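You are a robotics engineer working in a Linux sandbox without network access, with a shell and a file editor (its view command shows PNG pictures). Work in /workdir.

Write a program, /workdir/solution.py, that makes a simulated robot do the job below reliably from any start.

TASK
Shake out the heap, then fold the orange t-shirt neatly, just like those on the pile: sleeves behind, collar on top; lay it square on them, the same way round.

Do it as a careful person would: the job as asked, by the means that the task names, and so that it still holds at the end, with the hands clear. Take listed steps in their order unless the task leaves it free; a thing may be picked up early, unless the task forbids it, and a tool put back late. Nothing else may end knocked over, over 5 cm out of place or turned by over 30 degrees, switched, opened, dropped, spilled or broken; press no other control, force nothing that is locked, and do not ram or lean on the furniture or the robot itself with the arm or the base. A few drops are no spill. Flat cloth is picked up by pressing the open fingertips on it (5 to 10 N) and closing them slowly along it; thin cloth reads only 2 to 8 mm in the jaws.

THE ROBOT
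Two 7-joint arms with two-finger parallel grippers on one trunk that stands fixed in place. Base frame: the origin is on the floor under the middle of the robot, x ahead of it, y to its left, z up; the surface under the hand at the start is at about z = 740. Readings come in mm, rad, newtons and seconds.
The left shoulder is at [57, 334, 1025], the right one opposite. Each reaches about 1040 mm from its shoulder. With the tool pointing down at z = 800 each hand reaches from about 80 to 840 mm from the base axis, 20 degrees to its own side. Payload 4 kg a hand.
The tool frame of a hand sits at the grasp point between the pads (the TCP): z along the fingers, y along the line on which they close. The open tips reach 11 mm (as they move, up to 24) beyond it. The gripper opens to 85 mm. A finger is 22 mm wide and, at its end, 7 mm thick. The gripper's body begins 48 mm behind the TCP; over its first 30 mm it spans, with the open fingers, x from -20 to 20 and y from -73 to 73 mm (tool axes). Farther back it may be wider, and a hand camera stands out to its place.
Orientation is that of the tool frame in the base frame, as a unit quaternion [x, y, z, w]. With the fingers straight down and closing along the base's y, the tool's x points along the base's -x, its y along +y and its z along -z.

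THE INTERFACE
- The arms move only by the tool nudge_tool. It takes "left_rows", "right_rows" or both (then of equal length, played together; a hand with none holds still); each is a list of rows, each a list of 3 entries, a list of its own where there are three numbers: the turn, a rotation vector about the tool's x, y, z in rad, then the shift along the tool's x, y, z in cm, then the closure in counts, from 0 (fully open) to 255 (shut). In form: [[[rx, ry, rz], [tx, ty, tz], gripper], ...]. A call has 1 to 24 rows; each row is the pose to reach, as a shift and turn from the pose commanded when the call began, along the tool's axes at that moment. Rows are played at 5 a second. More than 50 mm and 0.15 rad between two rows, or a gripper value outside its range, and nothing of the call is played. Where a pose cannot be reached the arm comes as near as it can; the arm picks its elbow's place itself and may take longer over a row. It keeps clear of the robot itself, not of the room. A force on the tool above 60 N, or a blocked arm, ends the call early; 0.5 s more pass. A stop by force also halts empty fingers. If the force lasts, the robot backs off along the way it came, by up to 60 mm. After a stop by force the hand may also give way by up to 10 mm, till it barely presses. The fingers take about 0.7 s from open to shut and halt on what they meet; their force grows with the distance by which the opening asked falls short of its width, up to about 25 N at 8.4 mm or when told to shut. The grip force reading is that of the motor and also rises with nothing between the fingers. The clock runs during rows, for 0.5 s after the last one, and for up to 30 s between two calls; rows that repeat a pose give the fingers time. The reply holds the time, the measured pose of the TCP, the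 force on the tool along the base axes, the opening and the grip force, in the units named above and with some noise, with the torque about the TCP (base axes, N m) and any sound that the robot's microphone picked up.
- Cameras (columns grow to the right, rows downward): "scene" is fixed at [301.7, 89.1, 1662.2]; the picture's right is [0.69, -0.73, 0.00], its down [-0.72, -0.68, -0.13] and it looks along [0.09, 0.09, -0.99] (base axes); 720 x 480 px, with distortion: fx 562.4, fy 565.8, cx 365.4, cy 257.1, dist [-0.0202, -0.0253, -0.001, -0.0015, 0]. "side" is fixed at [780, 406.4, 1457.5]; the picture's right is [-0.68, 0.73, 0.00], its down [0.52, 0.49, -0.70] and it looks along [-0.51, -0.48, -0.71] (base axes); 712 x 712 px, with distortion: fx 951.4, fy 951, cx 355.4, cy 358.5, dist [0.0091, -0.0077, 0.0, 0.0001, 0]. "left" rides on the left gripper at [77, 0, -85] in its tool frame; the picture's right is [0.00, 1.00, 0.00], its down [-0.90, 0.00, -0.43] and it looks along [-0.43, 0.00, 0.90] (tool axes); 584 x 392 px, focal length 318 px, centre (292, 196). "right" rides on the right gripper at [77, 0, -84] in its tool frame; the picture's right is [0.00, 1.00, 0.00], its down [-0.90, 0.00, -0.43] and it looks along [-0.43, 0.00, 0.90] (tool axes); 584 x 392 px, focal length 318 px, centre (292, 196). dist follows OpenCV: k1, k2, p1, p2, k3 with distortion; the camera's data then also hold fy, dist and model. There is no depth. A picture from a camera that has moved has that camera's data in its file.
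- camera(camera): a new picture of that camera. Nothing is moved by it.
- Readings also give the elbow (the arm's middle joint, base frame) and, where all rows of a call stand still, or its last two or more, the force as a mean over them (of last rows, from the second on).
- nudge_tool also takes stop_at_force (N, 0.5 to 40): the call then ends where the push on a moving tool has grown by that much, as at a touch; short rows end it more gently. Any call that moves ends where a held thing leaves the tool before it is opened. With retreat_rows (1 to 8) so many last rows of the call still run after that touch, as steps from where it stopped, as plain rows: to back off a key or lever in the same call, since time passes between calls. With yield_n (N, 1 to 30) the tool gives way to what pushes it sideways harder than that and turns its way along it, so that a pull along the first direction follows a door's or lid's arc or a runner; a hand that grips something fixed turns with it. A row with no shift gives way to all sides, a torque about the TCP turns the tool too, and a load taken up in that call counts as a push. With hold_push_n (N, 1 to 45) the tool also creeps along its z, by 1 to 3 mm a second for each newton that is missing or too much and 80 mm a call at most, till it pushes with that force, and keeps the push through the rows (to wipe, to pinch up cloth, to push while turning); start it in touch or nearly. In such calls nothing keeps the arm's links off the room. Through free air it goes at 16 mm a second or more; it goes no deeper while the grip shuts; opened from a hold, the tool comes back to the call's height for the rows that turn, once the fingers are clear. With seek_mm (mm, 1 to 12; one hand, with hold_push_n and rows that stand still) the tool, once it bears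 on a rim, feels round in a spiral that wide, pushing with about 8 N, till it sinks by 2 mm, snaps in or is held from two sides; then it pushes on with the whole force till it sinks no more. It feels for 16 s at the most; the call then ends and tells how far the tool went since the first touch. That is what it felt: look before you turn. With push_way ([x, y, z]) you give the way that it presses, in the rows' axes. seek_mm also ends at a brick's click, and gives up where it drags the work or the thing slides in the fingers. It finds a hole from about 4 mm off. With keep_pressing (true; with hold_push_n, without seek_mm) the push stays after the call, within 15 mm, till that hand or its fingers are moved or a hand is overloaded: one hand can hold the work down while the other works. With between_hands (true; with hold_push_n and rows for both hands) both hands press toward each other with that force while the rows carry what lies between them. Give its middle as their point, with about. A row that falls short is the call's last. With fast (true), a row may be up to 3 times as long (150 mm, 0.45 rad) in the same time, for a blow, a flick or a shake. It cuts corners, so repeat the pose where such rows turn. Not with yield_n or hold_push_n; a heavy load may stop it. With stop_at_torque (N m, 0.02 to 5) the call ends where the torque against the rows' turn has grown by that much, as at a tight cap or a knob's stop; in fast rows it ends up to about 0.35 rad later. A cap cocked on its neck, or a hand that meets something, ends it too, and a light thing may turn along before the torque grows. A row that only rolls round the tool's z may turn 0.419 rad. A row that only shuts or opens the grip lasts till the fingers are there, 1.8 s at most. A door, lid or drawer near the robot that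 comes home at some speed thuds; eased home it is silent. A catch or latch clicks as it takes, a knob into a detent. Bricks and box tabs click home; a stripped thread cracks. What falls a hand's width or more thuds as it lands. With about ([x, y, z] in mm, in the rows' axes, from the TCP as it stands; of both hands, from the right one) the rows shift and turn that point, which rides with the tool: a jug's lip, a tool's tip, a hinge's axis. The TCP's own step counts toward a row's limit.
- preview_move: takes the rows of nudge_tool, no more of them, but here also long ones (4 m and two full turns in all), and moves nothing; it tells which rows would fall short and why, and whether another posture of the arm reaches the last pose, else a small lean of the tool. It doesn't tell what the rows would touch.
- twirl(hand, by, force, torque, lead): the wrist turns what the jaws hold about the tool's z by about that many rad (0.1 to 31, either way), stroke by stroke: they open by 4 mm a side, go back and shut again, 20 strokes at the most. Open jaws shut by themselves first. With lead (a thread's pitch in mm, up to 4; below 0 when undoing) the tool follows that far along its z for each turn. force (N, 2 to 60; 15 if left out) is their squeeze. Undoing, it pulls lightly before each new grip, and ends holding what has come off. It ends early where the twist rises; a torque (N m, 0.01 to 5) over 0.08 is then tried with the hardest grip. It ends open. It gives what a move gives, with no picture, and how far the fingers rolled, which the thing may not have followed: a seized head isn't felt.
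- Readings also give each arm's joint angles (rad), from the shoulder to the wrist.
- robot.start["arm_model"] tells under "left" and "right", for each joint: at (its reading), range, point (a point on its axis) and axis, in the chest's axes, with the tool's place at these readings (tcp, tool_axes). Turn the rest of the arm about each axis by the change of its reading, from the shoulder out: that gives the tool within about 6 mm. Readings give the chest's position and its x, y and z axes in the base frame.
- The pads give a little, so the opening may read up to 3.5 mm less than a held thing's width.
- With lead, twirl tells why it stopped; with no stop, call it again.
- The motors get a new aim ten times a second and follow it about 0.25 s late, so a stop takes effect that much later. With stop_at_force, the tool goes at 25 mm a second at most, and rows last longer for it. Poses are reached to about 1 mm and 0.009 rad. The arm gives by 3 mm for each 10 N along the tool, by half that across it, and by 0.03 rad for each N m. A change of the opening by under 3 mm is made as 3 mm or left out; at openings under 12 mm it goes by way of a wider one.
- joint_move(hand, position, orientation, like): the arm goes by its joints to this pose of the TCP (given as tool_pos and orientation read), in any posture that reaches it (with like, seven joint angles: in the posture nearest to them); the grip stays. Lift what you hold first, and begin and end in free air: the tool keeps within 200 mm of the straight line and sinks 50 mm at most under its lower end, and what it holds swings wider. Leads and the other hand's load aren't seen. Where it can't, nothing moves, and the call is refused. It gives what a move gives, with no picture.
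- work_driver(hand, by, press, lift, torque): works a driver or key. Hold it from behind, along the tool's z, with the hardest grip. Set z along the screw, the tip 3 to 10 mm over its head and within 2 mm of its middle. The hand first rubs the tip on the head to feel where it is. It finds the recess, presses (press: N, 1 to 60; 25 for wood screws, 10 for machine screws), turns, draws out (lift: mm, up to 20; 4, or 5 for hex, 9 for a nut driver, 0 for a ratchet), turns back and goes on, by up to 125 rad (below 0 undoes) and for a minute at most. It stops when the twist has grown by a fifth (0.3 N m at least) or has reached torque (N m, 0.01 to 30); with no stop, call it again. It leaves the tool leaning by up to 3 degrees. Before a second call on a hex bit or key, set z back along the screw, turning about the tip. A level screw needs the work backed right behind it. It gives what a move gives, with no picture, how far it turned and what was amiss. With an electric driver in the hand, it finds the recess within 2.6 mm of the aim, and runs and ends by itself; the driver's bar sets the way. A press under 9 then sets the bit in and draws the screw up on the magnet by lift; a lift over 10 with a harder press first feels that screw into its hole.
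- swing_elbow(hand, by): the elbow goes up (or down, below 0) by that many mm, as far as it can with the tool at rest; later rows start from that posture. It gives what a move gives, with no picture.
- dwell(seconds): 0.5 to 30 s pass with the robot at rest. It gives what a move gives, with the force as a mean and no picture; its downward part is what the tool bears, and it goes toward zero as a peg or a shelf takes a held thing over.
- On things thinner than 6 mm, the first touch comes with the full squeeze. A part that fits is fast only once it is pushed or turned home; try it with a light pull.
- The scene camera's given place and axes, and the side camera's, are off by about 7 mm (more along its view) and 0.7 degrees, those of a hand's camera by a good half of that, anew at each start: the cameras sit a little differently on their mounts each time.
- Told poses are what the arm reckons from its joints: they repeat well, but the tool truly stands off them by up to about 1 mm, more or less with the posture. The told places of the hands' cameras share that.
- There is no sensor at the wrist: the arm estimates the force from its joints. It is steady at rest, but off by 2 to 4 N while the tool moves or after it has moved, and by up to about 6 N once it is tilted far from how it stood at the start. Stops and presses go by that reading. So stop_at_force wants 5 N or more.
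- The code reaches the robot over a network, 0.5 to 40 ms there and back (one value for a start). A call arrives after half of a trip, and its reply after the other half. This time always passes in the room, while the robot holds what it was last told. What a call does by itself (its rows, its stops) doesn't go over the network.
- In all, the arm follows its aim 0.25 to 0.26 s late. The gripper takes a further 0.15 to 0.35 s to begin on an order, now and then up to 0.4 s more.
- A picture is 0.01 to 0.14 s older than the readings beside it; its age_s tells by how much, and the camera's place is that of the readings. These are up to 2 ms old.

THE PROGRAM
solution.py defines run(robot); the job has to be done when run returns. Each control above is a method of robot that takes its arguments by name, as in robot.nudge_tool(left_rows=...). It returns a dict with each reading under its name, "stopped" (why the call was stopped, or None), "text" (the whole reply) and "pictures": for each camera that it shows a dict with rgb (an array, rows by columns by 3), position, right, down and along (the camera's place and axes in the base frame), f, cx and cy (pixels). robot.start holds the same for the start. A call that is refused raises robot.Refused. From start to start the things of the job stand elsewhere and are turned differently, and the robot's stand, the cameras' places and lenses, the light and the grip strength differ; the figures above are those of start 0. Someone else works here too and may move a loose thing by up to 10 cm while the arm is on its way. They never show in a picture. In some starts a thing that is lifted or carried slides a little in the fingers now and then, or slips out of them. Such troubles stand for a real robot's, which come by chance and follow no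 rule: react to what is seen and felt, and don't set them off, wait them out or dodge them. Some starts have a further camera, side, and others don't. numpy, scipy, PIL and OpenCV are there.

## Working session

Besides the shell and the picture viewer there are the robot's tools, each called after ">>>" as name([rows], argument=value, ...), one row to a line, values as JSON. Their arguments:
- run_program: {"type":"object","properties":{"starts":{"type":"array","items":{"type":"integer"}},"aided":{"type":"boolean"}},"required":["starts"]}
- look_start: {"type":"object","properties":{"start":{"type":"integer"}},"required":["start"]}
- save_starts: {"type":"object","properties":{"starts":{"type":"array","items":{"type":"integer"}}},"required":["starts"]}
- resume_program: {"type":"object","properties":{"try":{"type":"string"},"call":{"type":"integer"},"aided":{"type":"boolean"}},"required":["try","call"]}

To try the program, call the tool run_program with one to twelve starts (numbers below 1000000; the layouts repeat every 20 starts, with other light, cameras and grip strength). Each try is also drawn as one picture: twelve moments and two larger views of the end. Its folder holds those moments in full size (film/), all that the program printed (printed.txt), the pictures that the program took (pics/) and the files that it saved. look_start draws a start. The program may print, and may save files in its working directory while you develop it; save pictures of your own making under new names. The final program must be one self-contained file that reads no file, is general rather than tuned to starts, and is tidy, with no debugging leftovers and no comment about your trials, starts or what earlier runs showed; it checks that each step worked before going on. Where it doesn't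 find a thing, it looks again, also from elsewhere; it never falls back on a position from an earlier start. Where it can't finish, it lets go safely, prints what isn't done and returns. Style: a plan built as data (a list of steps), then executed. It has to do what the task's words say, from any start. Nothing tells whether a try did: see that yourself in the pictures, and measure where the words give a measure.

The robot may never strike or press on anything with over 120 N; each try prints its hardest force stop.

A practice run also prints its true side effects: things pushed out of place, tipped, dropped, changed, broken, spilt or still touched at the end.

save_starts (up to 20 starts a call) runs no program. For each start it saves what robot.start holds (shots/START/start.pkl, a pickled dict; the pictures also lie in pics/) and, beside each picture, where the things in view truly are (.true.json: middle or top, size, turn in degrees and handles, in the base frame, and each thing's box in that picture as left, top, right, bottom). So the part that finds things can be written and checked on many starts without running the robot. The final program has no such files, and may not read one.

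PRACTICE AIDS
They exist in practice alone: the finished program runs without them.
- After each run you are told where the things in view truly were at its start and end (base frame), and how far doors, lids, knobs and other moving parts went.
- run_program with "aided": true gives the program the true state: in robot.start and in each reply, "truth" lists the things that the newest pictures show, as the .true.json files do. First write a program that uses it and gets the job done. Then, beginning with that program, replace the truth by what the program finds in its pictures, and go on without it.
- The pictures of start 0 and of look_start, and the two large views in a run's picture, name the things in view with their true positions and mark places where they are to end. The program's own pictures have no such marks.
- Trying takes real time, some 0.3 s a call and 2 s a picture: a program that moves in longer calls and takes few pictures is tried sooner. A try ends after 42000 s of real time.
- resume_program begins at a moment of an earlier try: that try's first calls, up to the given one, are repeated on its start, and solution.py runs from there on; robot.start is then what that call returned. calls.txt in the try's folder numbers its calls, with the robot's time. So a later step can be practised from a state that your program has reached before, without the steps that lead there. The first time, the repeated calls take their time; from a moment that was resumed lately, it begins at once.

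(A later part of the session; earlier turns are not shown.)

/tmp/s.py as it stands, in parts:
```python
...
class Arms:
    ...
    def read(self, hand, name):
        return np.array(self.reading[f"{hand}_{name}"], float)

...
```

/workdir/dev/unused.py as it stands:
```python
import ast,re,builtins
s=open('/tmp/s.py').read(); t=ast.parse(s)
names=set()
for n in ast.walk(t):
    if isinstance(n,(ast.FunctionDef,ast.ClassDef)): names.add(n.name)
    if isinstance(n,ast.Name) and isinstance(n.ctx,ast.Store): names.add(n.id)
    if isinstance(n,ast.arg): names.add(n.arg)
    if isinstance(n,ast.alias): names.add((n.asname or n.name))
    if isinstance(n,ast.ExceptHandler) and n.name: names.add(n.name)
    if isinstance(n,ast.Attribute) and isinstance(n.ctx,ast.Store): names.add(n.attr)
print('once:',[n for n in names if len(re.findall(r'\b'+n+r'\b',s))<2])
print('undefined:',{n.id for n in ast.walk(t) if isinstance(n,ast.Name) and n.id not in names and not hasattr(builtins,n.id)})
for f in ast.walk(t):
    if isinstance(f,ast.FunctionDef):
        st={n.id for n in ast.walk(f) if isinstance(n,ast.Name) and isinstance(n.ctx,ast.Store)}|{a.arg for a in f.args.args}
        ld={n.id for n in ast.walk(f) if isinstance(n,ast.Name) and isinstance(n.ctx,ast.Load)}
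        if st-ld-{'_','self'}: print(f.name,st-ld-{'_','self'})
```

```bash
cd /workdir && cat src/g_eyes.py src/h_tracks.py
```

```text
# ----------------------------------------------------------------- looking

Sight = namedtuple("Sight", "colours mask")
COLOUR_OF = {"shirt": is_orange, "pile": is_teal}
SEARCH_PLACES = [np.array(spot, float) for spot in ((550, -200), (550, 200), (450, -700), (450, 700))]


def nearest_hand(target):
    return min(HANDS, key=lambda hand: norm(target - SHOULDER[hand][:2]))


def patch_of(thing, colours, seen, least=8000):
    """The largest patch of a thing's colour in front of the robot, with any print on it."""
    mask = largest(morph(COLOUR_OF[thing](colours) & seen & (GRID[..., 0] > 0), cv2.MORPH_OPEN, 4), least)
    if mask is None or thing != "shirt":
        return mask
    hull = convex(mask)
    printed = morph(is_blue(colours) & hull, cv2.MORPH_OPEN, 8)
    return ndimage.binary_fill_holes(mask | (morph(printed, cv2.MORPH_DILATE, 14) & hull))


class Eyes:
    """Finds the shirt and the pile with the cameras, and charts the table on the way."""

    def __init__(self, arms):
        self.arms, self.chart = arms, Chart()
        self.places, self.mounts, self.sights, self.doubted = {}, {}, {}, np.zeros(2)
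        self.shirt = np.zeros(GRID.shape[:2], bool)
        self.notice([View(picture, arms, camera) for camera, picture in arms.robot.start["pictures"].items()])

    def notice(self, views):
        """Keeps the places of things that show in these views and have no place yet."""
        for thing in COLOUR_OF.keys() - self.places.keys():
            masks = [mask for view in views if (mask := patch_of(thing, *view.overhead(30))) is not None]
            if masks:
                self.places[thing] = GRID[max(masks, key=np.sum)].mean(0)

    def picture(self, camera):
        view = View(self.arms.robot.camera(camera=camera)["pictures"][camera], self.arms, camera)
        view.correct(self.mounts.get(camera, np.zeros(2)))
        return view

    def look_at(self, target, distance=620, roll=0.0):
        hand = nearest_hand(target)
        self.arms.park(OTHER[hand])
        self.arms.travel(hand, eye_pose(hand, target, distance, roll), slack=400)
        return self.picture(hand)

    def calibrate(self, thing, height):
        """Finds how the nearest camera is off on its mount: rolled both ways it must show a thing in one place."""
        target, middles, slips = self.places[thing], [], []
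        for roll in (-1.1, 1.1):
            view = self.look_at(target, 560, roll)
            colours, seen = view.overhead(height)
            mask = patch_of(thing, colours, seen)
            if mask is None or (morph(mask, cv2.MORPH_DILATE, 2) & ~seen).any():
                return
            middles.append(GRID[mask].mean(0))
            slips.append(view.slips())
        shift = np.linalg.solve(slips[0] - slips[1], middles[1] - middles[0])
        if norm(shift) < 22:
            self.mounts[nearest_hand(target)] = shift

    def search(self, thing):
        self.places.pop(thing, None)
        for spot in SEARCH_PLACES:
            self.notice([self.look_at(spot), self.picture("scene")])
            if thing in self.places:
                return
        raise Setback(f"the {thing} is nowhere to be seen")

    def find(self, thing, height=3.0, distance=620):
        """A whole view of a thing from above, pieced together from several looks if need be."""
        colours, seen, aside = np.zeros(GRID.shape[:2] + (3,), np.float32), np.zeros(GRID.shape[:2], bool), 0
        for _ in range(5):
            if thing not in self.places:
                self.search(thing)
            if nearest_hand(self.places[thing]) not in self.mounts and not seen.any():
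                self.calibrate(thing, height)
            target = self.places.pop(thing)
            view = self.look_at(target + aside, distance)
            new_colours, new_seen = view.overhead(height)
            colours, seen = np.where(new_seen[..., None], new_colours, colours), seen | new_seen
            mask = patch_of(thing, colours, seen)
            if mask is None:
                continue
            self.places[thing] = GRID[mask].mean(0)
            if thing == "shirt":
                self.shirt = mask
            self.chart.update(view, self.shirt)
            hidden = morph(mask, cv2.MORPH_DILATE, 4) & ~seen
            if hidden.any():
                aside = 0.5 * (GRID[hidden].mean(0) - self.places[thing])
            elif norm(self.places[thing] - target) < 90:
                self.sights[thing] = Sight(colours, mask), height
                return Sight(colours, mask)
        raise Setback(f"no look showed the whole {thing}")

    def check_unmoved(self, hand, reaches):
        """Makes sure that the things near a hand are where they were seen; once doubted, a new look is trusted."""
        view, distance = self.picture(hand), norm(GRID - self.arms.pose(hand)[:2])
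        for thing, reach in reaches.items():
            sight, height = self.sights[thing]
            colours, seen = view.overhead(height)
            depth, play, matches = clearance(sight.mask), 14 + height / 4, COLOUR_OF[thing]
            changed = np.where(matches(colours), depth < -play, (depth > play) & matches(sight.colours))
            area = morph(changed & seen & (distance < reach), cv2.MORPH_OPEN, 4).sum() * CELL**2
            if area > 2200 and norm(self.doubted - self.places[thing]) > 10:
                self.doubted = self.places[thing]
                raise Setback(f"the {thing} seems to have been moved")


# ------------------------------------------------------------------ tracks

SLEEVE_LAY = [(110, 406), (10, 336), (90, 236), (200, 126), (320, 36), (370, 18), (390, 45)]
HEM_LAY = [(400, 480), (452, 436), (422, 376), (314, 246), (188, 126), (70, 36), (22, 14), (6, 42)]
LIFT_ROWS = 6
SIDE_GRIPS, CREASES, SIDE_SLACKS = (22, 320), np.array([82.0, 89.0]), (6, 12)
HALF_START, HALF_END = 384, -3
BALANCE = -6.0


def track_in(frame, rows):
    """Rows of [along, left, height, ridge, opening, grounded, tilt] in a frame, as a track."""
    rows = np.array(rows, float)
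    return np.c_[place(frame, rows[:, :2]), rows[:, 2], rows[:, 3] + frame[2], rows[:, 4:]]


def lay_tracks(frame, half, path):
    """Two tracks, side by side, that lay hanging cloth along a path of (along, height)."""
    return [track_in(frame, [[along, side * half, height, ACROSS, 30 * ((along, height) == path[-1]), 0, 0]
                             for along, height in path]) for side in (1, -1)]


def lift_tracks(grips, frame, half, path):
    """Two tracks that pinch the cloth at two places, lift it, turn it to a frame and lay it there."""
    facing = frame[2] + wrap(bearing(grips[0] - grips[1]) - ACROSS - frame[2])
    start = np.r_[(grips[0] + grips[1]) / 2, facing, norm(grips[0] - grips[1]) / 2]
    end = np.r_[place(frame, [path[0][0], 0]), frame[2], half]
    bars = start + np.array([0, 0, 0.05, 0.3, 0.55, 0.8])[:, None] * (end - start)
    heights = path[0][1] * np.array([0, 0.004, 0.28, 0.6, 0.82, 0.95])
    return [np.vstack([np.c_[place(bars[:, :3], bars[:, 3:] * [0, side]), heights, bars[:, 2] + ACROSS,
                             38 * (heights == 0), heights < 5, np.zeros(LIFT_ROWS)], laying])
            for side, laying in zip((1, -1), lay_tracks(frame, half, path))]


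def arc(frame, start, end, inward, opening, landing, brush, steps):
    """The track that rolls an edge up against a finger set down at start, turns it over to end and brushes it down."""
    start, end, time = np.array(start, float), np.array(end, float), np.linspace(0, 1, steps + 1)[1:]
    ridge, part = inward - ACROSS, 0.25 * (1 - np.cos(np.pi * time)) + 0.5 * time
    heights = 2 + landing * time + 0.41 * norm(end - start) * np.sin(np.pi * time)
    return track_in(frame, [[*(start - opening / 2 * heading(inward)), -1, ridge, opening, 1, 0.07],
                            [*start, 1.5, ridge, 0, 1, 0.07]]
                    + [[*(start + p * (end - start)), h, ridge, 0, 0, LANDING_TILT * p] for p, h in zip(part, heights)]
                    + [[*(end + brush * heading(inward)), 36, ridge, 22, 0, LANDING_TILT]])


def side_tracks(frame, side, edges=(BODY_HALF, 200), creases=CREASES, steps=8):
    """The tracks at hem and sleeve that fold a side over, so that it creases this far from the middle."""
    return [arc(frame, (along, side * (out - 28)), (along, side * (2 * crease - out + 28 + slack)),
                -side * ACROSS, 38, landing, 24, steps)
            for along, out, crease, slack, landing in zip(SIDE_GRIPS, edges, creases, SIDE_SLACKS, (8, 12))]


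def corner_track(frame, side, grip):
    """The track that brings a hem corner, which has stayed behind, after the rest of its side."""
    end = np.array([SIDE_GRIPS[0], side * (2 * CREASES[0] - BODY_HALF + 21 + SIDE_SLACKS[0])])
    return arc(frame, grip, end, bearing(end - grip), 38, 8, 24, 8)


def room_beyond_hem(frame, chart):
    return 35 + sample(chart.to_things, place(frame, lattice([-35], [-70, 0, 70]))).min()


def half_tracks(frame, chart, half=FOLDED_HALF, steps=10):
    """The tracks that bring the strip's shoulders, which reach half to either side, down on its hem."""
    out, brush = np.clip(half - 20, 54, 66), np.clip(room_beyond_hem(frame, chart) - 16, 12, 38)
    return [arc(frame, (HALF_START, side * out), (HALF_END, side * out), np.pi, 44, 16, brush, steps)
            for side in (1, -1)]


def push_track(frames, along, height, ridge):
    """The track of open fingers that press on a place of the cloth and slide it through these frames."""
    frames = np.vstack([frames, frames[-1]])
    rows = np.tile([0, 0, height, 0, 76, 1, 0.0], (len(frames), 1))
    rows[:, :2], rows[:, 3] = place(frames, (along, 0)), frames[:, 2] + ridge
    rows[-1, 2], rows[-1, 4] = 50, OPEN
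    return rows


def draw_track(packet, pile, side, half):
    """The track that scoops up the near edge of a packet on one side of the pile, and draws it up and across."""
    bite, end = 46, -side * (half - 26)
    scoop = track_in(np.r_[packet[:2], pile[2] + wrap(packet[2] - pile[2])],
                     [[BALANCE, side * (bite - 29 - half), -2, 0, 58, 1, 0.2 * side],
                      [BALANCE, side * (bite - half), -1, 0, 0, 1, 0.5 * side]])
    heights = [40, 85, 115, 146, 150, 148, 132, 102, 70]
    lefts = np.r_[side * (FOLDED_HALF + 60), np.delete(np.linspace(side * (FOLDED_HALF + 20), end, 9), 2)]
    alongs = np.interp(range(len(heights)), [0, 3], [local(pile, scoop[1])[0], BALANCE + 3])
    return np.vstack([scoop, track_in(pile, [[*row, 0, 0, 0, 0] for row in zip(alongs, lefts, heights)]
                                      + [[alongs[-1], end - side * 18, 92, 0, 30, 0, 0]])])


def pat_track(pile):
    """The track of open fingers that pat down what lies on the pile."""
    spots = [(-5, 48), (-70, 48), (-70, -48), (-5, -48), (55, -48), (55, 48)]
    return track_in(pile, [[*spot, PILE_HEIGHT + rise, 0, 52, 1, 0] for spot in spots for rise in (60, 8, 8, 60)])


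# ---------------------------------------------------------- a place to work

FOOTPRINT = both_sides(np.array([(0, 0), (0, 80), (0, 160), (85, 160), (170, 160), (260, 170), (300, 190),
                                 (350, 190), (400, 120), (430, 50), (210, 0), (330, 60), (100, 60)], float))
HEM_LANDING = np.array([(140, 130), (85, 180), (60, 0), (60, -150), (145, -195)], float)
SHAKEN = np.array([(95, 150), (85, 0), (95, -172), (240, 160), (240, -160), (370, 195), (370, -195)], float)
STRIP = both_sides(stroke((0, 0), (0, 85), (400, 85), (430, 50), (420, 0))[::4])
STRIP_MIDDLE = np.array([215.0, 0.0])
NUDGES = lattice([-14, 0, 14], [-14, 0, 14], [-0.07, 0, 0.07])
EASY, AWKWARD = 1.6, 2.0


def best_frames(frames, costs, parts, count, found=()):
    """The cheapest few frames with their costs; the costly parts are added only while a frame can still win."""
    found = list(found)
    for cost, frame in sorted(zip(costs, frames), key=cost_of):
        bound = found[count - 1][0] if len(found) >= count else NO_WAY
        for part in parts:
            cost += part(frame) if cost < bound else 0
        if cost < bound:
            bisect.insort(found, (cost, frame), key=cost_of)
    return found


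def room_cost(frames, outline, chart):
    """Grows where an outline comes near other things or the table's edge, or lies beyond an arm's reach."""
    room = sample(chart.room, place(frames[:, None], outline)).min(-1)
    ends = place(frames[:, None], [(0, 0), (400, 0)])
    far = np.maximum(*(norm(ends - SHOULDER[hand][:2]).max(-1) for hand in HANDS))
    return (np.maximum(30 - room, 0) / 20)**2 + NO_WAY * ((room < -10) | (far > 1100))


def side_cost(frame, side, chart):
    return sum(give_to_one(track, 4, chart)[0] for track in side_tracks(frame, side, steps=2))


def half_cost(frame, chart, steps=3):
    """The cost of folding in half, which needs table under the shoulders, and wants table and room at the hem."""
    hem_room = room_beyond_hem(frame, chart)
    overhang = max(-sample(chart.to_edge, place(frame, lattice([0], [-85, 85]))).min(), 0)
    grip_room = sample(chart.to_edge, place(frame, lattice([HALF_START, HALF_START + 28], [-77, 77]))).min()
    if grip_room < -5:
        return NO_WAY
    return (share_out(half_tracks(frame, chart, steps=steps), 14, chart)[0] + (overhang / 16)**2
            + np.interp(hem_room, (0, 25, 60), (4.5, 1.6, 0)) + (max(12 - grip_room, 0) / 7)**2)


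def lift_options(grips, places, order, half, path, chart):
    """The costs, jobs and frames of lifting the cloth at two grips and laying it in each of these places."""
    options = [(*share_out(lift_tracks(grips, frame, half, path), 0.4, chart, [order]), frame, cost)
               for cost, frame in places]
    return [(lifting + cost, job, frame) for lifting, job, frame, cost in options if job]


def work_places(chart, order, pile):
    """Frames in which the hands, in this order, can lay the shirt and then fold it, the best first."""
    parts = [lambda frame: share_out(lay_tracks(frame, 145, HEM_LAY), 0, chart, [order])[0],
             lambda frame: min(half_cost(frame, chart), AWKWARD + 6),
             lambda frame: side_cost(frame, 1, chart),
             lambda frame: side_cost(frame, -1, chart)]

    def search(frames, found):
        turning = 0.5 * wrap(frames[:, 2] + np.pi - pile[2])**2 / np.pi
        return best_frames(frames, room_cost(frames, FOOTPRINT, chart) + turning, parts, 6, found)

    found = search(lattice(np.arange(0, 1000, 40), np.arange(-1000, 1000, 40), np.arange(-15, 15) * np.pi / 15), [])
    for _, frame in found[:3]:
        found = search(frame + NUDGES, found)
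    return found


def shaking_options(tips, places, chart):
    """The best way to lay a shirt by its sleeves near these places, so that its hem comes to lie clear of things."""
    def lifting(frame):
        return share_out(lift_tracks(tips, frame, 192, SLEEVE_LAY), 0.4, chart, [HANDS])[0]

    shifts = lattice(np.arange(-60, 91, 30), np.arange(-75, 76, 25))
    frames = np.vstack([np.c_[place(frame, shifts), np.full(len(shifts), frame[2])] for _, frame in places])
    hem_room = sample(chart.to_things, place(frames[:, None], HEM_LANDING)).min(-1)
    costs = (np.add.outer([0.7 * cost for cost, _ in places], norm(shifts) / 50).ravel()
             + room_cost(frames, SHAKEN, chart) + (np.maximum(50 - hem_room, 0) / 20)**2)
    return lift_options(tips, best_frames(frames, costs, [lifting], 1)[:1], HANDS, 192, SLEEVE_LAY, chart)


def sweeps(start, goal):
    """Smooth ways, bent to either side, of sliding a frame to a goal."""
    time = np.linspace(0, 1, 13)[:, None]
    aside = heading(bearing(goal[:2] - start[:2]) + ACROSS)
    straight = start + time * np.r_[goal[:2] - start[:2], wrap(goal[2] - start[2])]
    return [straight + np.r_[aside * bend, 0] * np.sin(np.pi * time) for bend in range(-300, 301, 30)]


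def sweep_cost(way, outline, chart):
    """Grows with the length of a way, and where an outline on it nears things or hangs over the table's edge."""
    rim = place(way[..., None, :], outline)
    crowding = np.maximum(25 - sample(chart.to_things, rim).min(-1), 0) / 12
    overhang = np.maximum(-sample(chart.to_edge, rim).min(-1), 0) / 38
    return norm(np.diff(way[..., :2], axis=-2)).sum(-1) / 300 + (crowding**2 + overhang**3)[..., 1:].max(-1)


def strip_sweep(start, goal):
    """The frames through which the strip slides to a goal, turning about its middle."""
    way = np.linspace(start, goal, 5, axis=-2)
    way[..., :2] = np.linspace(place(start, STRIP_MIDDLE), place(goal, STRIP_MIDDLE), 5, axis=-2)
    way[..., :2] = place(way, -STRIP_MIDDLE)
    return way


def strip_places(chart, frame):
    """Frames to which the strip can slide and in which it is easy to fold in half, the best first."""
    def search(frames, found):
        costs = sweep_cost(strip_sweep(frame, frames), STRIP, chart) + 0.4 * np.abs(frames[:, 2] - frame[2])
        far = np.maximum(*(norm(place(frames, (400, 0)) - SHOULDER[hand][:2]) for hand in HANDS))
        return best_frames(frames, costs + NO_WAY * (far > 1000), [lambda goal: half_cost(goal, chart)], 6, found)

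    found = search(frame + lattice(*[np.arange(-300, 301, 25)] * 2, np.arange(-10, 11) * 0.15), [])
    for _, goal in found[:5]:
        found = search(goal + 0.7 * NUDGES, found)
    return found
```

```bash
cd /workdir && cat src/i_steps.py src/j_run.py
```

```text
# ------------------------------------------------------------------- steps

BESIDE, HEM_MISFIT = 288.0, 6.5
SURVEY = [(-120, 260), (220, 200), (220, -250), (-120, -330)]


class Folder:
    """The looks and actions of the job. A look raises Untidy if the shirt does not lie as it should by then."""

    def __init__(self, robot):
        self.arms = Arms(robot)
        self.eyes = Eyes(self.arms)
        self.chart = self.eyes.chart
        self.pile = self.frame = self.last_held = None
        self.places, self.open_sides, self.creases = {}, [], []
        self.doubled = False
        self.leeway = -2.0

    def see_pile(self):
        frame, misfit = find_pile(*self.eyes.find("pile", PILE_HEIGHT - 10, 450))
        if misfit > 6:
            raise Setback("the pile does not look like folded shirts")
        self.pile = frame

    def see_shirt(self):
        return self.eyes.find("shirt")

    def see_heap(self):
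        return self.eyes.find("shirt", distance=520)

    def see_flat(self):
        sight = self.eyes.find("shirt", 5)
        self.frame, misfit, self.open_sides = find_shirt(sight.mask, self.frame, self.creases)
        if misfit > 8 + self.leeway / 2 or print_of(*sight) is not None:
            raise Untidy("the shirt does not lie flat on its face")
        return sight

    def see_strip(self):
        sight = self.see_flat()
        self.judge(strip_flaws(sight.mask, self.frame))
        return sight

    def see_packet(self, height=12):
        sight = self.eyes.find("shirt", height, 450)
        self.frame = find_packet(*sight)
        return sight

    def see_pile_and_packet(self):
        self.see_pile()
        sight = self.see_packet()
        self.judge(packet_flaws(*sight, self.frame, SETTLING))
        return sight

    def see_on_pile(self):
        sight = self.see_packet(PILE_HEIGHT + 10)
        self.judge({"does not lie on the pile": norm(local(self.pile, self.frame)) - 40})
        return sight

    def see_result(self):
        sight = self.see_on_pile()
        cells, corner = local(self.pile, GRID[sight.mask]), np.array([FOLDED_LENGTH / 2, FOLDED_HALF])
        off = np.abs([cells.max(0) - corner, cells.min(0) + corner]).max()
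        self.judge(packet_flaws(*sight, self.frame) | {"does not lie square on the pile": off - SIZE_LIMIT}, most=0)
        return sight

    def judge(self, flaws, most=np.inf):
        flaw = max(flaws, key=flaws.get)
        if flaws[flaw] > min(self.leeway, most):
            raise Untidy(f"the shirt {flaw}")

    def work_places(self, order=HANDS):
        if order not in self.places:
            self.places[order] = work_places(self.chart, order, self.pile)
        return self.places[order]

    @contextmanager
    def holding(self, job, **reaches):
        """Pinches the cloth at the starts of a job's tracks, unless things near by have moved; lets go afterwards."""
        approach(self.arms, job)
        for hand in job:
            self.eyes.check_unmoved(hand, reaches)
        pinch(self.arms, job)
        try:
            yield
        except Setback:
            put_down(self.arms, job)
            raise
        let_go(self.arms, poses_of(job, -1))

    def turn_over(self, job):
        with self.holding(job, shirt=150):
            carry(self.arms, job)

    def hang_and_lay(self, options, reach=150, width=None):
        """Lifts the cloth in the best of these ways, perhaps draws it taut, shakes it and lays it out."""
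        job, frame = cheapest(options, "lift the shirt")
        with self.holding(job, shirt=reach):
            self.frame, self.eyes.places["shirt"] = frame, place(frame, (235, 0))
            self.creases, self.doubled = [], False
            self.last_held = np.array([track[-2, :2] for track, _ in job.values()])
            try:
                carry(self.arms, job, slice(2, LIFT_ROWS + 1))
                if width:
                    stretch(self.arms, job, LIFT_ROWS, width)
                shake(self.arms, job, LIFT_ROWS, frame[2])
                carry(self.arms, job, slice(LIFT_ROWS + 1, -1))
            except Setback as setback:
                raise Untidy(setback) from None

    def push(self, job):
        approach(self.arms, job)
        press(self.arms, job)
        carry(self.arms, job, slice(1, -1))
        let_go(self.arms, poses_of(job, -1))

    def survey(self, sight):
        """Charts the free table around the heap and finds the pile."""
        heap = GRID[sight.mask].mean(0)
        self.frame = np.r_[heap, bearing(heap)]
        for spot in place(self.frame, SURVEY):
            view = self.eyes.look_at(np.maximum(spot, [250, -np.inf]))
            self.chart.update(view, sight.mask)
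            self.eyes.notice([view])
        self.see_pile()

    def shake_out(self, sight):
        """Hangs the shirt up by its sleeves, shakes it and draws it out over the table, face down and hem last."""
        if self.last_held is None:
            return self.shake_heap(sight)
        for _ in range(6):
            hem, misfit = find_hem(sight.mask)
            if misfit < HEM_MISFIT and not self.doubled:
                grips = end_grips(sight.mask, facing_back(hem, SHIRT_LENGTH))
                if options := self.airings(grips if print_of(*sight) is None else grips[::-1]):
                    return self.hang_and_lay(options, reach=70, width=400)
            self.untangle(sight)
            sight = self.see_shirt()
        raise Untidy("the shirt did not come open")

    def shake_heap(self, sight):
        """Lifts the heap by its two farthest tips."""
        tips = sorted(farthest_tips(sight.mask), key=lambda tip: norm(tip - SHOULDER["left"][:2])
                      - norm(tip - SHOULDER["right"][:2]))
        self.hang_and_lay(shaking_options(tips, self.work_places(), self.chart)
                          or shaking_options(tips[::-1], self.work_places(), self.chart), reach=45)

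    def airings(self, grips, extra=0.0):
        """The ways to hang the shirt from two grips and lay it on a work place, best with them at the collar's end."""
        half = min(norm(grips[0] - grips[1]), 400) / 2
        backward = [(extra + 0.3 * cost, facing_back(frame, 440)) for cost, frame in self.work_places()[:4]]
        forward = [(cost + 2, facing_back(frame, 440)) for cost, frame in backward]
        return (lift_options(grips, backward, HANDS[::-1], half, HEM_LAY, self.chart)
                + lift_options(grips, forward, HANDS, half, HEM_LAY, self.chart))

    def untangle(self, sight):
        """Airs a tangled shirt by two neighbouring corners: far apart, in line with its print, not those last held."""
        corners = [tip_of(sight.mask, corner, 30) for corner in corners_of(sight.mask, 4)]
        printed, options = print_of(*sight), []
        for pair in zip(corners, corners[1:] + corners[:1]):
            width = min(norm(pair[0] - pair[1]), 400)
            extra = 4 * sum(norm(self.last_held - grip).min() < 90 for grip in pair) - width / 40
            if printed is not None and width > 230:
                extra -= np.ptp(printed @ unit(pair[0] - pair[1])) / 12
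            if width > 140 and not self.doubled:
                options += self.airings(pair, extra) + self.airings(pair[::-1], extra)
        if options:
            self.hang_and_lay(options, reach=70, width=400)
        else:
            self.gather(sight)

    def gather(self, sight):
        """Picks the shirt up by one end with one hand, even off the pile, and lays it where both hands reach it."""
        cells = GRID[morph(sight.mask, cv2.MORPH_ERODE, 16)]
        on_pile = (np.abs(local(self.pile, cells)) < (95, 55)).all(-1)
        along, left = local(self.frame, cells).T
        best = (along - 0.5 * np.abs(left) + 1000 * (on_pile | (sample(self.chart.room, cells) > 25))).argmax()
        grips, options = place([*cells[best], self.frame[2]], [(0, -1), (0, 1)]), []
        for cost, frame in self.work_places()[:4]:
            for way in (frame, facing_back(frame, 440)):
                track = lift_tracks(grips, way, 0, HEM_LAY)[0]
                track[:3, 2] += PILE_HEIGHT * on_pile[best]
                lifting, job = give_to_one(track, 2, self.chart)
                options.append((lifting + 0.3 * cost, job, way))
        self.hang_and_lay(options, reach=45)

    def spread(self, sight):
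        """Lifts the shirt by the corners of its hem, shakes it and lays it flat."""
        hem, misfit = find_hem(sight.mask)
        if misfit > HEM_MISFIT or print_of(*sight) is not None:
            raise Untidy("the shirt does not lie on its face with its hem open")
        grips = end_grips(sight.mask, hem)
        for order in (HANDS, HANDS[::-1]):
            if options := lift_options(grips, self.work_places(order), order, 145, HEM_LAY, self.chart):
                return self.hang_and_lay(options)
        raise Untidy("the corners of the hem cannot be had")

    def spread_again(self, sight):
        frame, misfit, _ = find_shirt(sight.mask, self.frame, [])
        if misfit > 7 or is_tucked_under(sight.mask, frame):
            self.spread(sight)

    def fold_side(self, sight):
        """Folds a side and its sleeve over the back; the second side is made to match the first."""
        if not self.open_sides:
            return
        side, creases = max(self.open_sides, key=lambda side: side_cost(self.frame, side, self.chart)), CREASES
        if len(self.open_sides) == 1:
            along = np.arange(30, 361, 15.0)
            out = edge(sight.mask, self.frame, along, -side)
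            self.creases = [np.c_[along, -side * out]]
            first = np.polyval(np.polyfit(along, out, 1), SIDE_GRIPS) - CREASES
            creases = CREASES + np.clip(0.5 * first.mean() - first, -8, 8)
        edges = np.clip(edge(sight.mask, self.frame, SIDE_GRIPS, side), (145, 175), (165, 215))
        tracks = side_tracks(self.frame, side, edges, creases)
        cost, job = share_out(tracks, 4, self.chart)
        if cost > EASY:
            job, = cheapest([give_to_one(tracks[1], 4, self.chart)], "fold a sleeve in")
        self.turn_over(job)

    def fold_corner(self, sight):
        """Brings in a corner of the hem that did not follow its side."""
        for side in {1, -1} - set(self.open_sides):
            corner = end_corner(sight.mask, self.frame, side, 0.5)
            if side * local(self.frame, corner)[1] > CREASES[0] + 30:
                track = corner_track(self.frame, side, local(self.frame, tip_of(sight.mask, corner, 50)))
                return self.turn_over(*cheapest([give_to_one(track, 4, self.chart)], "fold a corner in"))

    def make_room(self, sight):
        """Slides the strip to where both hands can fold it in half, if it does not lie there."""
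        for least_gain in (1, 2, 4):
            staying, options = half_cost(self.frame, self.chart, 10), []
            for cost, goal in strip_places(self.chart, self.frame) if staying > AWKWARD + least_gain else ():
                way = strip_sweep(self.frame, goal)
                both, job = share_out([push_track(way, along, 1.5, 0) for along in (90, 340)], 0, self.chart)
                options.append((cost + 0.2 * both, job, goal))
                one, job = give_to_one(push_track(way, STRIP_MIDDLE[0], 1.5, ACROSS), 1, self.chart)
                options.append((cost + 0.2 * one + 2, job, goal))
            options = [option for option in options if option[1] and option[0] < staying - least_gain]
            if not options:
                return
            job, goal = cheapest(options, "slide the shirt")
            self.push(job)
            self.frame, self.eyes.places["shirt"] = goal, place(goal, STRIP_MIDDLE)
            self.see_flat()

    def fold_in_half(self, sight):
        """Takes the strip by its shoulders and lays them on the hem."""
        axis = strip_axis(sight.mask, self.frame)
        tracks = half_tracks(axis, self.chart, np.mean([edge(sight.mask, axis, [370], side) for side in (1, -1)]))
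        self.turn_over(*cheapest([share_out(tracks, 14, self.chart)], "fold the shirt in half"))
        self.frame, self.doubled = facing_back(axis, 70), True
        self.eyes.places["shirt"] = self.frame[:2]

    def line_up(self, sight):
        """Slides the folded shirt beside the pile and turns it the same way round."""
        self.see_pile()
        for lenience in (1, 1, 1.2, 1.5, 2):
            along, left = local(self.pile, self.frame)
            off = np.abs([along, abs(left) - BESIDE, wrap(self.frame[2] - self.pile[2])])
            if (off < lenience * np.array([22, 20, 0.1])).all():
                return
            goals = [np.r_[place(self.pile, (0, side * BESIDE)), self.pile[2]] for side in (1, -1)]
            ways = sorted(((sweep_cost(way, FOLDED[::4], self.chart), way)
                           for goal in goals for way in sweeps(self.frame, goal)), key=cost_of)
            options = []
            for way_cost, way in ways[:5]:
                for dropped in (0, 4, 7, 9):
                    cost, job = give_to_one(push_track(way[:len(way) - dropped], 0, 4, ACROSS), 4, self.chart)
                    options.append((cost + way_cost + 0.5 * dropped, job, way[-1 - dropped]))
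            job, goal = cheapest(options, "slide the folded shirt")
            self.push(job)
            self.eyes.places["shirt"] = goal[:2]
            self.see_packet()
        raise Setback("the folded shirt did not come to lie beside the pile")

    def lay_on_pile(self, sight):
        """Pinches the folded shirt's near edge and draws it up onto the pile."""
        along, left = local(self.pile, self.frame)
        if abs(along) > 50 or abs(abs(left) - BESIDE) > 45:
            self.line_up(sight)
            sight = self.see_packet()
        side = np.sign(local(self.pile, self.frame)[1])
        half = np.median(edge(sight.mask, self.frame, BALANCE + np.arange(-20, 21, 10), -side))
        job, = cheapest([give_to_one(draw_track(self.frame, self.pile, side, half), 50, self.chart)], "reach the pile")
        with self.holding(job, shirt=150, pile=250):
            carry(self.arms, job)
        self.frame, self.eyes.places["shirt"] = self.pile, self.pile[:2]

    def pat(self, sight):
        job, = cheapest([give_to_one(pat_track(self.pile), 1, self.chart)], "pat the shirt")
        approach(self.arms, job)
        carry(self.arms, job, slice(None))

    def stand_back(self, sight=None):
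        withdraw(self.arms)
        for hand in sorted(HANDS, key=lambda hand: self.arms.miss(hand, parked(hand))):
            self.arms.park(hand)


# ---------------------------------------------------------------- the plan
# Each step begins with a look, which also checks the step before it.

Step = namedtuple("Step", "name look act")
PLAN = [
    Step("find the heap, the pile and room to work", Folder.see_shirt, Folder.survey),
    Step("shake out the heap", Folder.see_heap, Folder.shake_out),
    Step("lay the shirt flat on its face", Folder.see_shirt, Folder.spread),
    Step("lay it again if a part is tucked under", Folder.see_shirt, Folder.spread_again),
    Step("fold the first sleeve behind", Folder.see_flat, Folder.fold_side),
    Step("straighten that side", Folder.see_flat, Folder.fold_corner),
    Step("fold the second sleeve behind", Folder.see_flat, Folder.fold_side),
    Step("straighten that side too", Folder.see_flat, Folder.fold_corner),
    Step("bring the shirt within reach of both hands", Folder.see_strip, Folder.make_room),
    Step("fold it in half, collar on top", Folder.see_flat, Folder.fold_in_half),
    Step("turn it the same way round as the pile", Folder.see_packet, Folder.line_up),
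    Step("lay it on the pile", Folder.see_pile_and_packet, Folder.lay_on_pile),
    Step("pat it smooth", Folder.see_on_pile, Folder.pat),
    Step("see that it lies neat and square, and stand back", Folder.see_result, Folder.stand_back),
]
FRESH_START = [step.act for step in PLAN].index(Folder.shake_out)
TRIES_PER_STEP, ROUNDS = 3, 10


def execute(plan, folder):
    """Goes through the steps, trying one again or starting afresh when it must. Returns those not done."""
    index, tries, rounds = 0, 1, 1
    while index < len(plan):
        step = plan[index]
        try:
            step.act(folder, step.look(folder))
            index, tries = index + 1, 1
        except (Setback, ValueError) as setback:
            print(f"While about to {step.name}: {setback}")
            withdraw(folder.arms)
            if tries < TRIES_PER_STEP and not isinstance(setback, Untidy):
                tries += 1
            elif rounds < ROUNDS and index > 0:
                index, tries, rounds = FRESH_START, 1, rounds + 1
                folder.leeway += 0.7
            else:
                break
    return plan[index:]


def run(robot):
    folder = Folder(robot)
    if left_over := execute(PLAN, folder):
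        print("Not done:", "; ".join(step.name for step in left_over))
        with suppress(Setback):
            folder.stand_back()
    else:
        print("The orange t-shirt lies folded on the pile.")
```

```bash
cd /workdir && cat src/[a-y]_*.py > solution.py && cp solution.py /tmp/s.py && python dev/unused.py; awk 'length>120' src/*.py; python -c "import ast;ast.parse(open('solution.py').read())"; python -m pyflakes solution.py 2>&1 | head; cp -r src src_057
```

```text
once: ['run']
undefined: set()
make_room {'sight'}
line_up {'sight'}
pat {'sight'}
stand_back {'sight'}
python3.13: No module named pyflakes
```

>>> run_program(starts=[241,242,243,251,253,255,258,252,244,240,247,257])

```text
start 241: the program ran to its end; ended at 381 s after 143 calls; force stops 0; side effects: none; picture: runs/057_start241/film.png
truly, at the start (base frame, mm): small orange t-shirt middle [632.0, 192.0, 772.0], its own corners (two of the hem, then the upper outer ends) [[711.0, 202.0, 741.0], [639.0, 189.0, 741.0], [575.0, 287.0, 741.0], [692.0, 119.0, 741.0]], the middle of its top edge [546.0, 209.0, 745.0], 20% lying open; squeezer cone middle [658.0, 415.0, 773.0], turned -84.0 degrees
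truly, at the end (base frame, mm): small orange t-shirt middle [700.0, -333.0, 806.0], its own corners (two of the hem, then the upper outer ends) [[779.0, -314.0, 803.0], [762.0, -372.0, 808.0], [717.0, -396.0, 812.0], [727.0, -285.0, 803.0]], the middle of its top edge [808.0, -356.0, 797.0], 28% lying open; squeezer cone middle [658.0, 415.0, 773.0], turned -84.0 degrees
The orange t-shirt lies folded on the pile.

start 242: the program ran to its end; ended at 491 s after 176 calls; force stops 0; side effects: none; picture: runs/057_start242/film.png
truly, at the start (base frame, mm): small orange t-shirt middle [651.0, 143.0, 772.0], its own corners (two of the hem, then the upper outer ends) [[729.0, 158.0, 741.0], [658.0, 140.0, 741.0], [589.0, 233.0, 741.0], [716.0, 74.0, 741.0]], the middle of its top edge [565.0, 154.0, 745.0], 21% lying open; squeezer cone middle [623.0, 419.0, 773.0], turned -83.0 degrees; folded teal t-shirt middle [692.0, -221.0, 783.0], turned -113.0 degrees; folded blue t-shirt middle [700.0, -217.0, 762.0], turned -116.0 degrees; linen board middle [699.0, -219.0, 746.0], turned -114.0 degrees; squeezer beaker middle [655.0, 528.0, 787.0], turned -83.0 degrees; pip ring middle [710.0, 430.0, 759.0], turned -83.0 degrees
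truly, at the end (base frame, mm): small orange t-shirt middle [680.0, -207.0, 808.0], its own corners (two of the hem, then the upper outer ends) [[732.0, -151.0, 807.0], [739.0, -270.0, 804.0], [683.0, -240.0, 809.0], [701.0, -141.0, 808.0]], the middle of its top edge [783.0, -244.0, 795.0], 27% lying open; squeezer cone middle [623.0, 419.0, 773.0], turned -83.0 degrees; squeezer beaker middle [655.0, 528.0, 787.0], turned -83.0 degrees
The orange t-shirt lies folded on the pile.

start 243: the program ran to its end; ended at 452 s after 162 calls; force stops 0; side effects: none; picture: runs/057_start243/film.png
truly, at the start (base frame, mm): small orange t-shirt middle [605.0, 123.0, 772.0], its own corners (two of the hem, then the upper outer ends) [[677.0, 157.0, 741.0], [613.0, 122.0, 741.0], [522.0, 195.0, 741.0], [685.0, 73.0, 741.0]], the middle of its top edge [519.0, 112.0, 745.0], 20% lying open; squeezer cone middle [568.0, 357.0, 773.0], turned -91.0 degrees; folded teal t-shirt middle [549.0, -294.0, 783.0], turned -68.0 degrees; pip ring middle [655.0, 355.0, 759.0], turned -91.0 degrees; squeezer beaker middle [616.0, 460.0, 787.0], turned -91.0 degrees; folded blue t-shirt middle [557.0, -287.0, 762.0], turned -71.0 degrees; linen board middle [552.0, -288.0, 746.0], turned -70.0 degrees; squeezer board middle [674.0, 411.0, 746.0], turned -91.0 degrees; squeezer cover middle [758.0, 349.0, 785.0], turned -91.0 degrees; squeezer strainer middle [741.0, 462.0, 765.0], turned -91.0 degrees
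truly, at the end (base frame, mm): small orange t-shirt middle [540.0, -301.0, 805.0], its own corners (two of the hem, then the upper outer ends) [[607.0, -240.0, 803.0], [626.0, -301.0, 801.0], [580.0, -337.0, 808.0], [517.0, -236.0, 806.0]], the middle of its top edge [642.0, -253.0, 795.0], 28% lying open; folded teal t-shirt middle [549.0, -294.0, 783.0], turned -68.0 degrees; squeezer cone middle [568.0, 357.0, 773.0], turned -91.0 degrees; squeezer beaker middle [616.0, 460.0, 787.0], turned -91.0 degrees; folded blue t-shirt middle [557.0, -287.0, 762.0], turned -71.0 degrees; linen board middle [552.0, -288.0, 746.0], turned -70.0 degrees; pip ring middle [655.0, 355.0, 759.0], turned -91.0 degrees
The orange t-shirt lies folded on the pile.

start 251: the program ran to its end; ended at 341 s after 142 calls; force stops 0; side effects: none; picture: runs/057_start251/film.png
truly, at the start (base frame, mm): small orange t-shirt middle [407.0, 59.0, 772.0], its own corners (two of the hem, then the upper outer ends) [[486.0, 58.0, 741.0], [414.0, 55.0, 741.0], [365.0, 161.0, 741.0], [457.0, -22.0, 741.0]], the middle of its top edge [325.0, 88.0, 745.0], 20% lying open; squeezer cone middle [499.0, 331.0, 773.0], turned -95.0 degrees; pip ring middle [586.0, 323.0, 759.0], turned -95.0 degrees; squeezer beaker middle [554.0, 431.0, 787.0], turned -95.0 degrees; squeezer cover middle [688.0, 309.0, 785.0], turned -95.0 degrees; squeezer board middle [609.0, 377.0, 746.0], turned -95.0 degrees; squeezer strainer middle [679.0, 424.0, 765.0], turned -95.0 degrees; folded teal t-shirt middle [384.0, -392.0, 783.0], turned -109.0 degrees; folded blue t-shirt middle [393.0, -393.0, 762.0], turned -112.0 degrees; linen board middle [390.0, -389.0, 746.0], turned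 -110.0 degrees
truly, at the end (base frame, mm): small orange t-shirt middle [377.0, -389.0, 806.0], its own corners (two of the hem, then the upper outer ends) [[460.0, -398.0, 801.0], [438.0, -437.0, 801.0], [372.0, -427.0, 809.0], [397.0, -349.0, 808.0]], the middle of its top edge [482.0, -438.0, 795.0], 28% lying open; folded teal t-shirt middle [384.0, -392.0, 783.0], turned -109.0 degrees; folded blue t-shirt middle [393.0, -393.0, 762.0], turned -112.0 degrees; linen board middle [390.0, -389.0, 746.0], turned -110.0 degrees; squeezer cone middle [499.0, 331.0, 773.0], turned -95.0 degrees; squeezer beaker middle [554.0, 431.0, 787.0], turned -95.0 degrees; pip ring middle [586.0, 323.0, 759.0], turned -95.0 degrees; squeezer board middle [609.0, 377.0, 746.0], turned -95.0 degrees; squeezer strainer middle [679.0, 424.0, 765.0], turned -95.0 degrees; squeezer cover middle [688.0, 309.0, 785.0], turned -95.0 degrees
The orange t-shirt lies folded on the pile.

start 253: the program ran to its end; ended at 390 s after 144 calls; force stops 0; side effects: none; picture: runs/057_start253/film.png
truly, at the start (base frame, mm): small orange t-shirt middle [469.0, 25.0, 772.0], its own corners (two of the hem, then the upper outer ends) [[545.0, 49.0, 741.0], [477.0, 23.0, 741.0], [397.0, 108.0, 741.0], [542.0, -36.0, 741.0]], the middle of its top edge [382.0, 26.0, 745.0], 20% lying open; squeezer cone middle [506.0, 251.0, 773.0], turned -90.0 degrees; pip ring middle [593.0, 252.0, 759.0], turned -90.0 degrees; squeezer beaker middle [550.0, 356.0, 787.0], turned -90.0 degrees; squeezer cover middle [696.0, 249.0, 785.0], turned -90.0 degrees; squeezer board middle [611.0, 308.0, 746.0], turned -90.0 degrees; folded teal t-shirt middle [476.0, -476.0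, 783.0], turned -82.0 degrees; folded blue t-shirt middle [488.0, -466.0, 762.0], turned -85.0 degrees; squeezer strainer middle [675.0, 362.0, 765.0], turned -90.0 degrees
truly, at the end (base frame, mm): small orange t-shirt middle [465.0, -470.0, 805.0], its own corners (two of the hem, then the upper outer ends) [[533.0, -439.0, 803.0], [521.0, -495.0, 801.0], [480.0, -465.0, 802.0], [479.0, -423.0, 809.0]], the middle of its top edge [584.0, -475.0, 797.0], 29% lying open; folded blue t-shirt middle [488.0, -466.0, 762.0], turned -85.0 degrees; linen board middle [481.0, -471.0, 746.0], turned -83.0 degrees; squeezer beaker middle [550.0, 356.0, 787.0], turned -90.0 degrees; squeezer cone middle [506.0, 251.0, 773.0], turned -90.0 degrees; squeezer board middle [611.0, 308.0, 746.0], turned -90.0 degrees; pip ring middle [593.0, 252.0, 759.0], turned -90.0 degrees; squeezer strainer middle [675.0, 362.0, 765.0], turned -90.0 degrees
The orange t-shirt lies folded on the pile.

start 255: the program ran to its end; ended at 316 s after 138 calls; force stops 0; side effects: none; picture: runs/057_start255/film.png
truly, at the start (base frame, mm): small orange t-shirt middle [530.0, -412.0, 772.0], its own corners (two of the hem, then the upper outer ends) [[572.0, -479.0, 741.0], [530.0, -419.0, 741.0], [592.0, -321.0, 741.0], [489.0, -497.0, 741.0]], the middle of its top edge [509.0, -327.0, 745.0], 21% lying open; folded teal t-shirt middle [210.0, -686.0, 783.0], turned -146.0 degrees; folded blue t-shirt middle [216.0, -695.0, 762.0], turned -148.0 degrees; linen board middle [217.0, -688.0, 746.0], turned -147.0 degrees
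truly, at the end (base frame, mm): small orange t-shirt middle [210.0, -669.0, 806.0], its own corners (two of the hem, then the upper outer ends) [[281.0, -719.0, 804.0], [211.0, -748.0, 804.0], [233.0, -708.0, 805.0], [249.0, -574.0, 809.0]], the middle of its top edge [262.0, -775.0, 795.0], 29% lying open; folded teal t-shirt middle [210.0, -686.0, 783.0], turned -146.0 degrees; folded blue t-shirt middle [216.0, -695.0, 762.0], turned -148.0 degrees
The orange t-shirt lies folded on the pile.

start 258: the program ran to its end; ended at 341 s after 136 calls; force stops 0; side effects: none; picture: runs/057_start258/film.png
truly, at the start (base frame, mm): small orange t-shirt middle [451.0, 421.0, 772.0], its own corners (two of the hem, then the upper outer ends) [[487.0, 492.0, 741.0], [457.0, 425.0, 741.0], [341.0, 429.0, 741.0], [545.0, 430.0, 741.0]], the middle of its top edge [389.0, 361.0, 745.0], 21% lying open; squeezer cone middle [319.0, 687.0, 773.0], turned -50.0 degrees; pip ring middle [386.0, 743.0, 759.0], turned -50.0 degrees
truly, at the end (base frame, mm): small orange t-shirt middle [771.0, 132.0, 805.0], its own corners (two of the hem, then the upper outer ends) [[799.0, 227.0, 803.0], [835.0, 135.0, 806.0], [815.0, 116.0, 807.0], [768.0, 166.0, 808.0]], the middle of its top edge [856.0, 209.0, 795.0], 29% lying open; squeezer cone middle [319.0, 687.0, 773.0], turned -50.0 degrees
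The orange t-shirt lies folded on the pile.

start 252: the program ran to its end; ended at 396 s after 150 calls; force stops 0; side effects: none; picture: runs/057_start252/film.png
truly, at the start (base frame, mm): small orange t-shirt middle [395.0, 395.0, 772.0], its own corners (two of the hem, then the upper outer ends) [[474.0, 387.0, 741.0], [401.0, 390.0, 741.0], [361.0, 500.0, 741.0], [437.0, 310.0, 741.0]], the middle of its top edge [315.0, 430.0, 745.0], 21% lying open; folded teal t-shirt middle [421.0, -41.0, 783.0], turned -80.0 degrees; folded blue t-shirt middle [432.0, -29.0, 762.0], turned -83.0 degrees; squeezer cone middle [433.0, 629.0, 773.0], turned -90.0 degrees; linen board middle [425.0, -36.0, 746.0], turned -81.0 degrees; pip ring middle [520.0, 628.0, 759.0], turned -90.0 degrees; squeezer beaker middle [479.0, 732.0, 787.0], turned -90.0 degrees; squeezer board middle [539.0, 684.0, 746.0], turned -90.0 degrees; squeezer cover middle [623.0, 624.0, 785.0], turned -90.0 degrees; squeezer strainer middle [604.0, 737.0, 765.0], turned -90.0 degrees
truly, at the end (base frame, mm): small orange t-shirt middle [413.0, -43.0, 805.0], its own corners (two of the hem, then the upper outer ends) [[486.0, -17.0, 803.0], [488.0, -60.0, 804.0], [424.0, -70.0, 807.0], [423.0, 15.0, 809.0]], the middle of its top edge [529.0, -28.0, 795.0], 28% lying open; squeezer cone middle [433.0, 629.0, 773.0], turned -90.0 degrees; pip ring middle [520.0, 628.0, 759.0], turned -90.0 degrees; squeezer cover middle [623.0, 624.0, 785.0], turned -90.0 degrees
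The orange t-shirt lies folded on the pile.

start 244: the program ran to its end; ended at 791 s after 304 calls; force stops 0; side effects: none; picture: runs/057_start244/film.png
truly, at the start (base frame, mm): small orange t-shirt middle [501.0, 236.0, 772.0], its own corners (two of the hem, then the upper outer ends) [[580.0, 227.0, 741.0], [507.0, 231.0, 741.0], [468.0, 341.0, 741.0], [543.0, 151.0, 741.0]], the middle of its top edge [422.0, 271.0, 745.0], 21% lying open; squeezer cone middle [507.0, 463.0, 773.0], turned -90.0 degrees; squeezer beaker middle [553.0, 566.0, 787.0], turned -90.0 degrees; pip ring middle [594.0, 462.0, 759.0], turned -90.0 degrees; squeezer board middle [613.0, 518.0, 746.0], turned -90.0 degrees; squeezer cover middle [697.0, 457.0, 785.0], turned -90.0 degrees; squeezer strainer middle [678.0, 570.0, 765.0], turned -90.0 degrees; folded teal t-shirt middle [492.0, -274.0, 783.0], turned -105.0 degrees; folded blue t-shirt middle [502.0, -274.0, 762.0], turned -108.0 degrees
truly, at the end (base frame, mm): small orange t-shirt middle [497.0, -274.0, 805.0], its own corners (two of the hem, then the upper outer ends) [[568.0, -256.0, 804.0], [554.0, -319.0, 804.0], [534.0, -312.0, 805.0], [538.0, -220.0, 804.0]], the middle of its top edge [610.0, -298.0, 795.0], 28% lying open; squeezer cone middle [507.0, 463.0, 773.0], turned -90.0 degrees; folded teal t-shirt middle [506.0, -277.0, 783.0], turned -105.0 degrees; squeezer beaker middle [553.0, 566.0, 787.0], turned -90.0 degrees; folded blue t-shirt middle [515.0, -277.0, 762.0], turned -108.0 degrees; pip ring middle [594.0, 462.0, 759.0], turned -90.0 degrees; linen board middle [511.0, -273.0, 746.0], turned -106.0 degrees; squeezer board middle [613.0, 518.0,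 746.0], turned -90.0 degrees; squeezer cover middle [697.0, 457.0, 785.0], turned -90.0 degrees
While about to see that it lies neat and square, and stand back: the shirt is too wide
The orange t-shirt lies folded on the pile.

start 240: the program ran to its end; ended at 419 s after 149 calls; force stops 0; side effects: none; picture: runs/057_start240/film.png
truly, at the start (base frame, mm): small orange t-shirt middle [448.0, 87.0, 772.0], its own corners (two of the hem, then the upper outer ends) [[527.0, 84.0, 741.0], [454.0, 83.0, 741.0], [408.0, 190.0, 741.0], [496.0, 5.0, 741.0]], the middle of its top edge [366.0, 118.0, 745.0], 20% lying open; squeezer cone middle [451.0, 319.0, 773.0], turned -87.0 degrees; squeezer beaker middle [490.0, 425.0, 787.0], turned -87.0 degrees; pip ring middle [538.0, 324.0, 759.0], turned -87.0 degrees; squeezer cover middle [641.0, 326.0, 785.0], turned -87.0 degrees; squeezer board middle [553.0, 381.0, 746.0], turned -87.0 degrees; folded teal t-shirt middle [460.0, -328.0, 783.0], turned -82.0 degrees; folded blue t-shirt middle [472.0, -320.0, 762.0], turned -85.0 degrees; squeezer strainer middle [615.0, 437.0, 765.0], turned -87.0 degrees; linen board middle [465.0, -322.0, 746.0], turned -84.0 degrees
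truly, at the end (base frame, mm): small orange t-shirt middle [451.0, -335.0, 805.0], its own corners (two of the hem, then the upper outer ends) [[533.0, -299.0, 804.0], [529.0, -352.0, 803.0], [495.0, -383.0, 803.0], [468.0, -274.0, 802.0]], the middle of its top edge [561.0, -309.0, 795.0], 27% lying open; squeezer beaker middle [490.0, 425.0, 787.0], turned -87.0 degrees; folded teal t-shirt middle [460.0, -328.0, 783.0], turned -82.0 degrees; squeezer cone middle [451.0, 319.0, 773.0], turned -87.0 degrees; folded blue t-shirt middle [472.0, -320.0, 762.0], turned -85.0 degrees; linen board middle [465.0, -322.0, 746.0], turned -84.0 degrees; pip ring middle [538.0, 324.0, 759.0], turned -87.0 degrees; squeezer board middle [553.0, 381.0, 746.0], turned -87.0 degrees; squeezer strainer middle [615.0, 437.0, 765.0], turned -87.0 degrees; squeezer cover middle [641.0, 326.0, 785.0], turned -87.0 degrees
The orange t-shirt lies folded on the pile.

start 247: the program ran to its end; ended at 374 s after 151 calls; force stops 0; side effects: none; picture: runs/057_start247/film.png
truly, at the start (base frame, mm): small orange t-shirt middle [392.0, -386.0, 772.0], its own corners (two of the hem, then the upper outer ends) [[465.0, -417.0, 741.0], [397.0, -393.0, 741.0], [391.0, -276.0, 741.0], [407.0, -480.0, 741.0]], the middle of its top edge [327.0, -329.0, 745.0], 21% lying open; squeezer cone middle [428.0, -94.0, 773.0], turned -91.0 degrees; squeezer beaker middle [475.0, 9.0, 787.0], turned -91.0 degrees; pip ring middle [515.0, -96.0, 759.0], turned -91.0 degrees; squeezer board middle [534.0, -41.0, 746.0], turned -91.0 degrees; squeezer strainer middle [600.0, 11.0, 765.0], turned -91.0 degrees; squeezer cover middle [618.0, -103.0, 785.0], turned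 -91.0 degrees; folded teal t-shirt middle [361.0, -743.0, 783.0], turned -90.0 degrees; folded blue t-shirt middle [371.0, -740.0, 762.0], turned -93.0 degrees; linen board middle [366.0, -739.0, 746.0], turned -91.0 degrees
truly, at the end (base frame, mm): small orange t-shirt middle [351.0, -745.0, 805.0], its own corners (two of the hem, then the upper outer ends) [[425.0, -702.0, 803.0], [415.0, -770.0, 801.0], [375.0, -802.0, 807.0], [385.0, -696.0, 803.0]], the middle of its top edge [470.0, -740.0, 795.0], 30% lying open; folded teal t-shirt middle [361.0, -743.0, 783.0], turned -90.0 degrees
The orange t-shirt lies folded on the pile.

start 257: the program ran to its end; ended at 383 s after 148 calls; force stops 0; side effects: none; picture: runs/057_start257/film.png
truly, at the start (base frame, mm): small orange t-shirt middle [576.0, -528.0, 772.0], its own corners (two of the hem, then the upper outer ends) [[617.0, -596.0, 741.0], [576.0, -536.0, 741.0], [639.0, -438.0, 741.0], [534.0, -613.0, 741.0]], the middle of its top edge [556.0, -443.0, 745.0], 20% lying open; folded teal t-shirt middle [303.0, -740.0, 783.0], turned -139.0 degrees; folded blue t-shirt middle [310.0, -747.0, 762.0], turned -141.0 degrees; linen board middle [310.0, -741.0, 746.0], turned -140.0 degrees
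truly, at the end (base frame, mm): small orange t-shirt middle [298.0, -734.0, 805.0], its own corners (two of the hem, then the upper outer ends) [[361.0, -774.0, 802.0], [279.0, -816.0, 799.0], [327.0, -788.0, 798.0], [349.0, -669.0, 805.0]], the middle of its top edge [370.0, -826.0, 795.0], 30% lying open; folded teal t-shirt middle [302.0, -741.0, 783.0], turned -139.0 degrees
The orange t-shirt lies folded on the pile.
```

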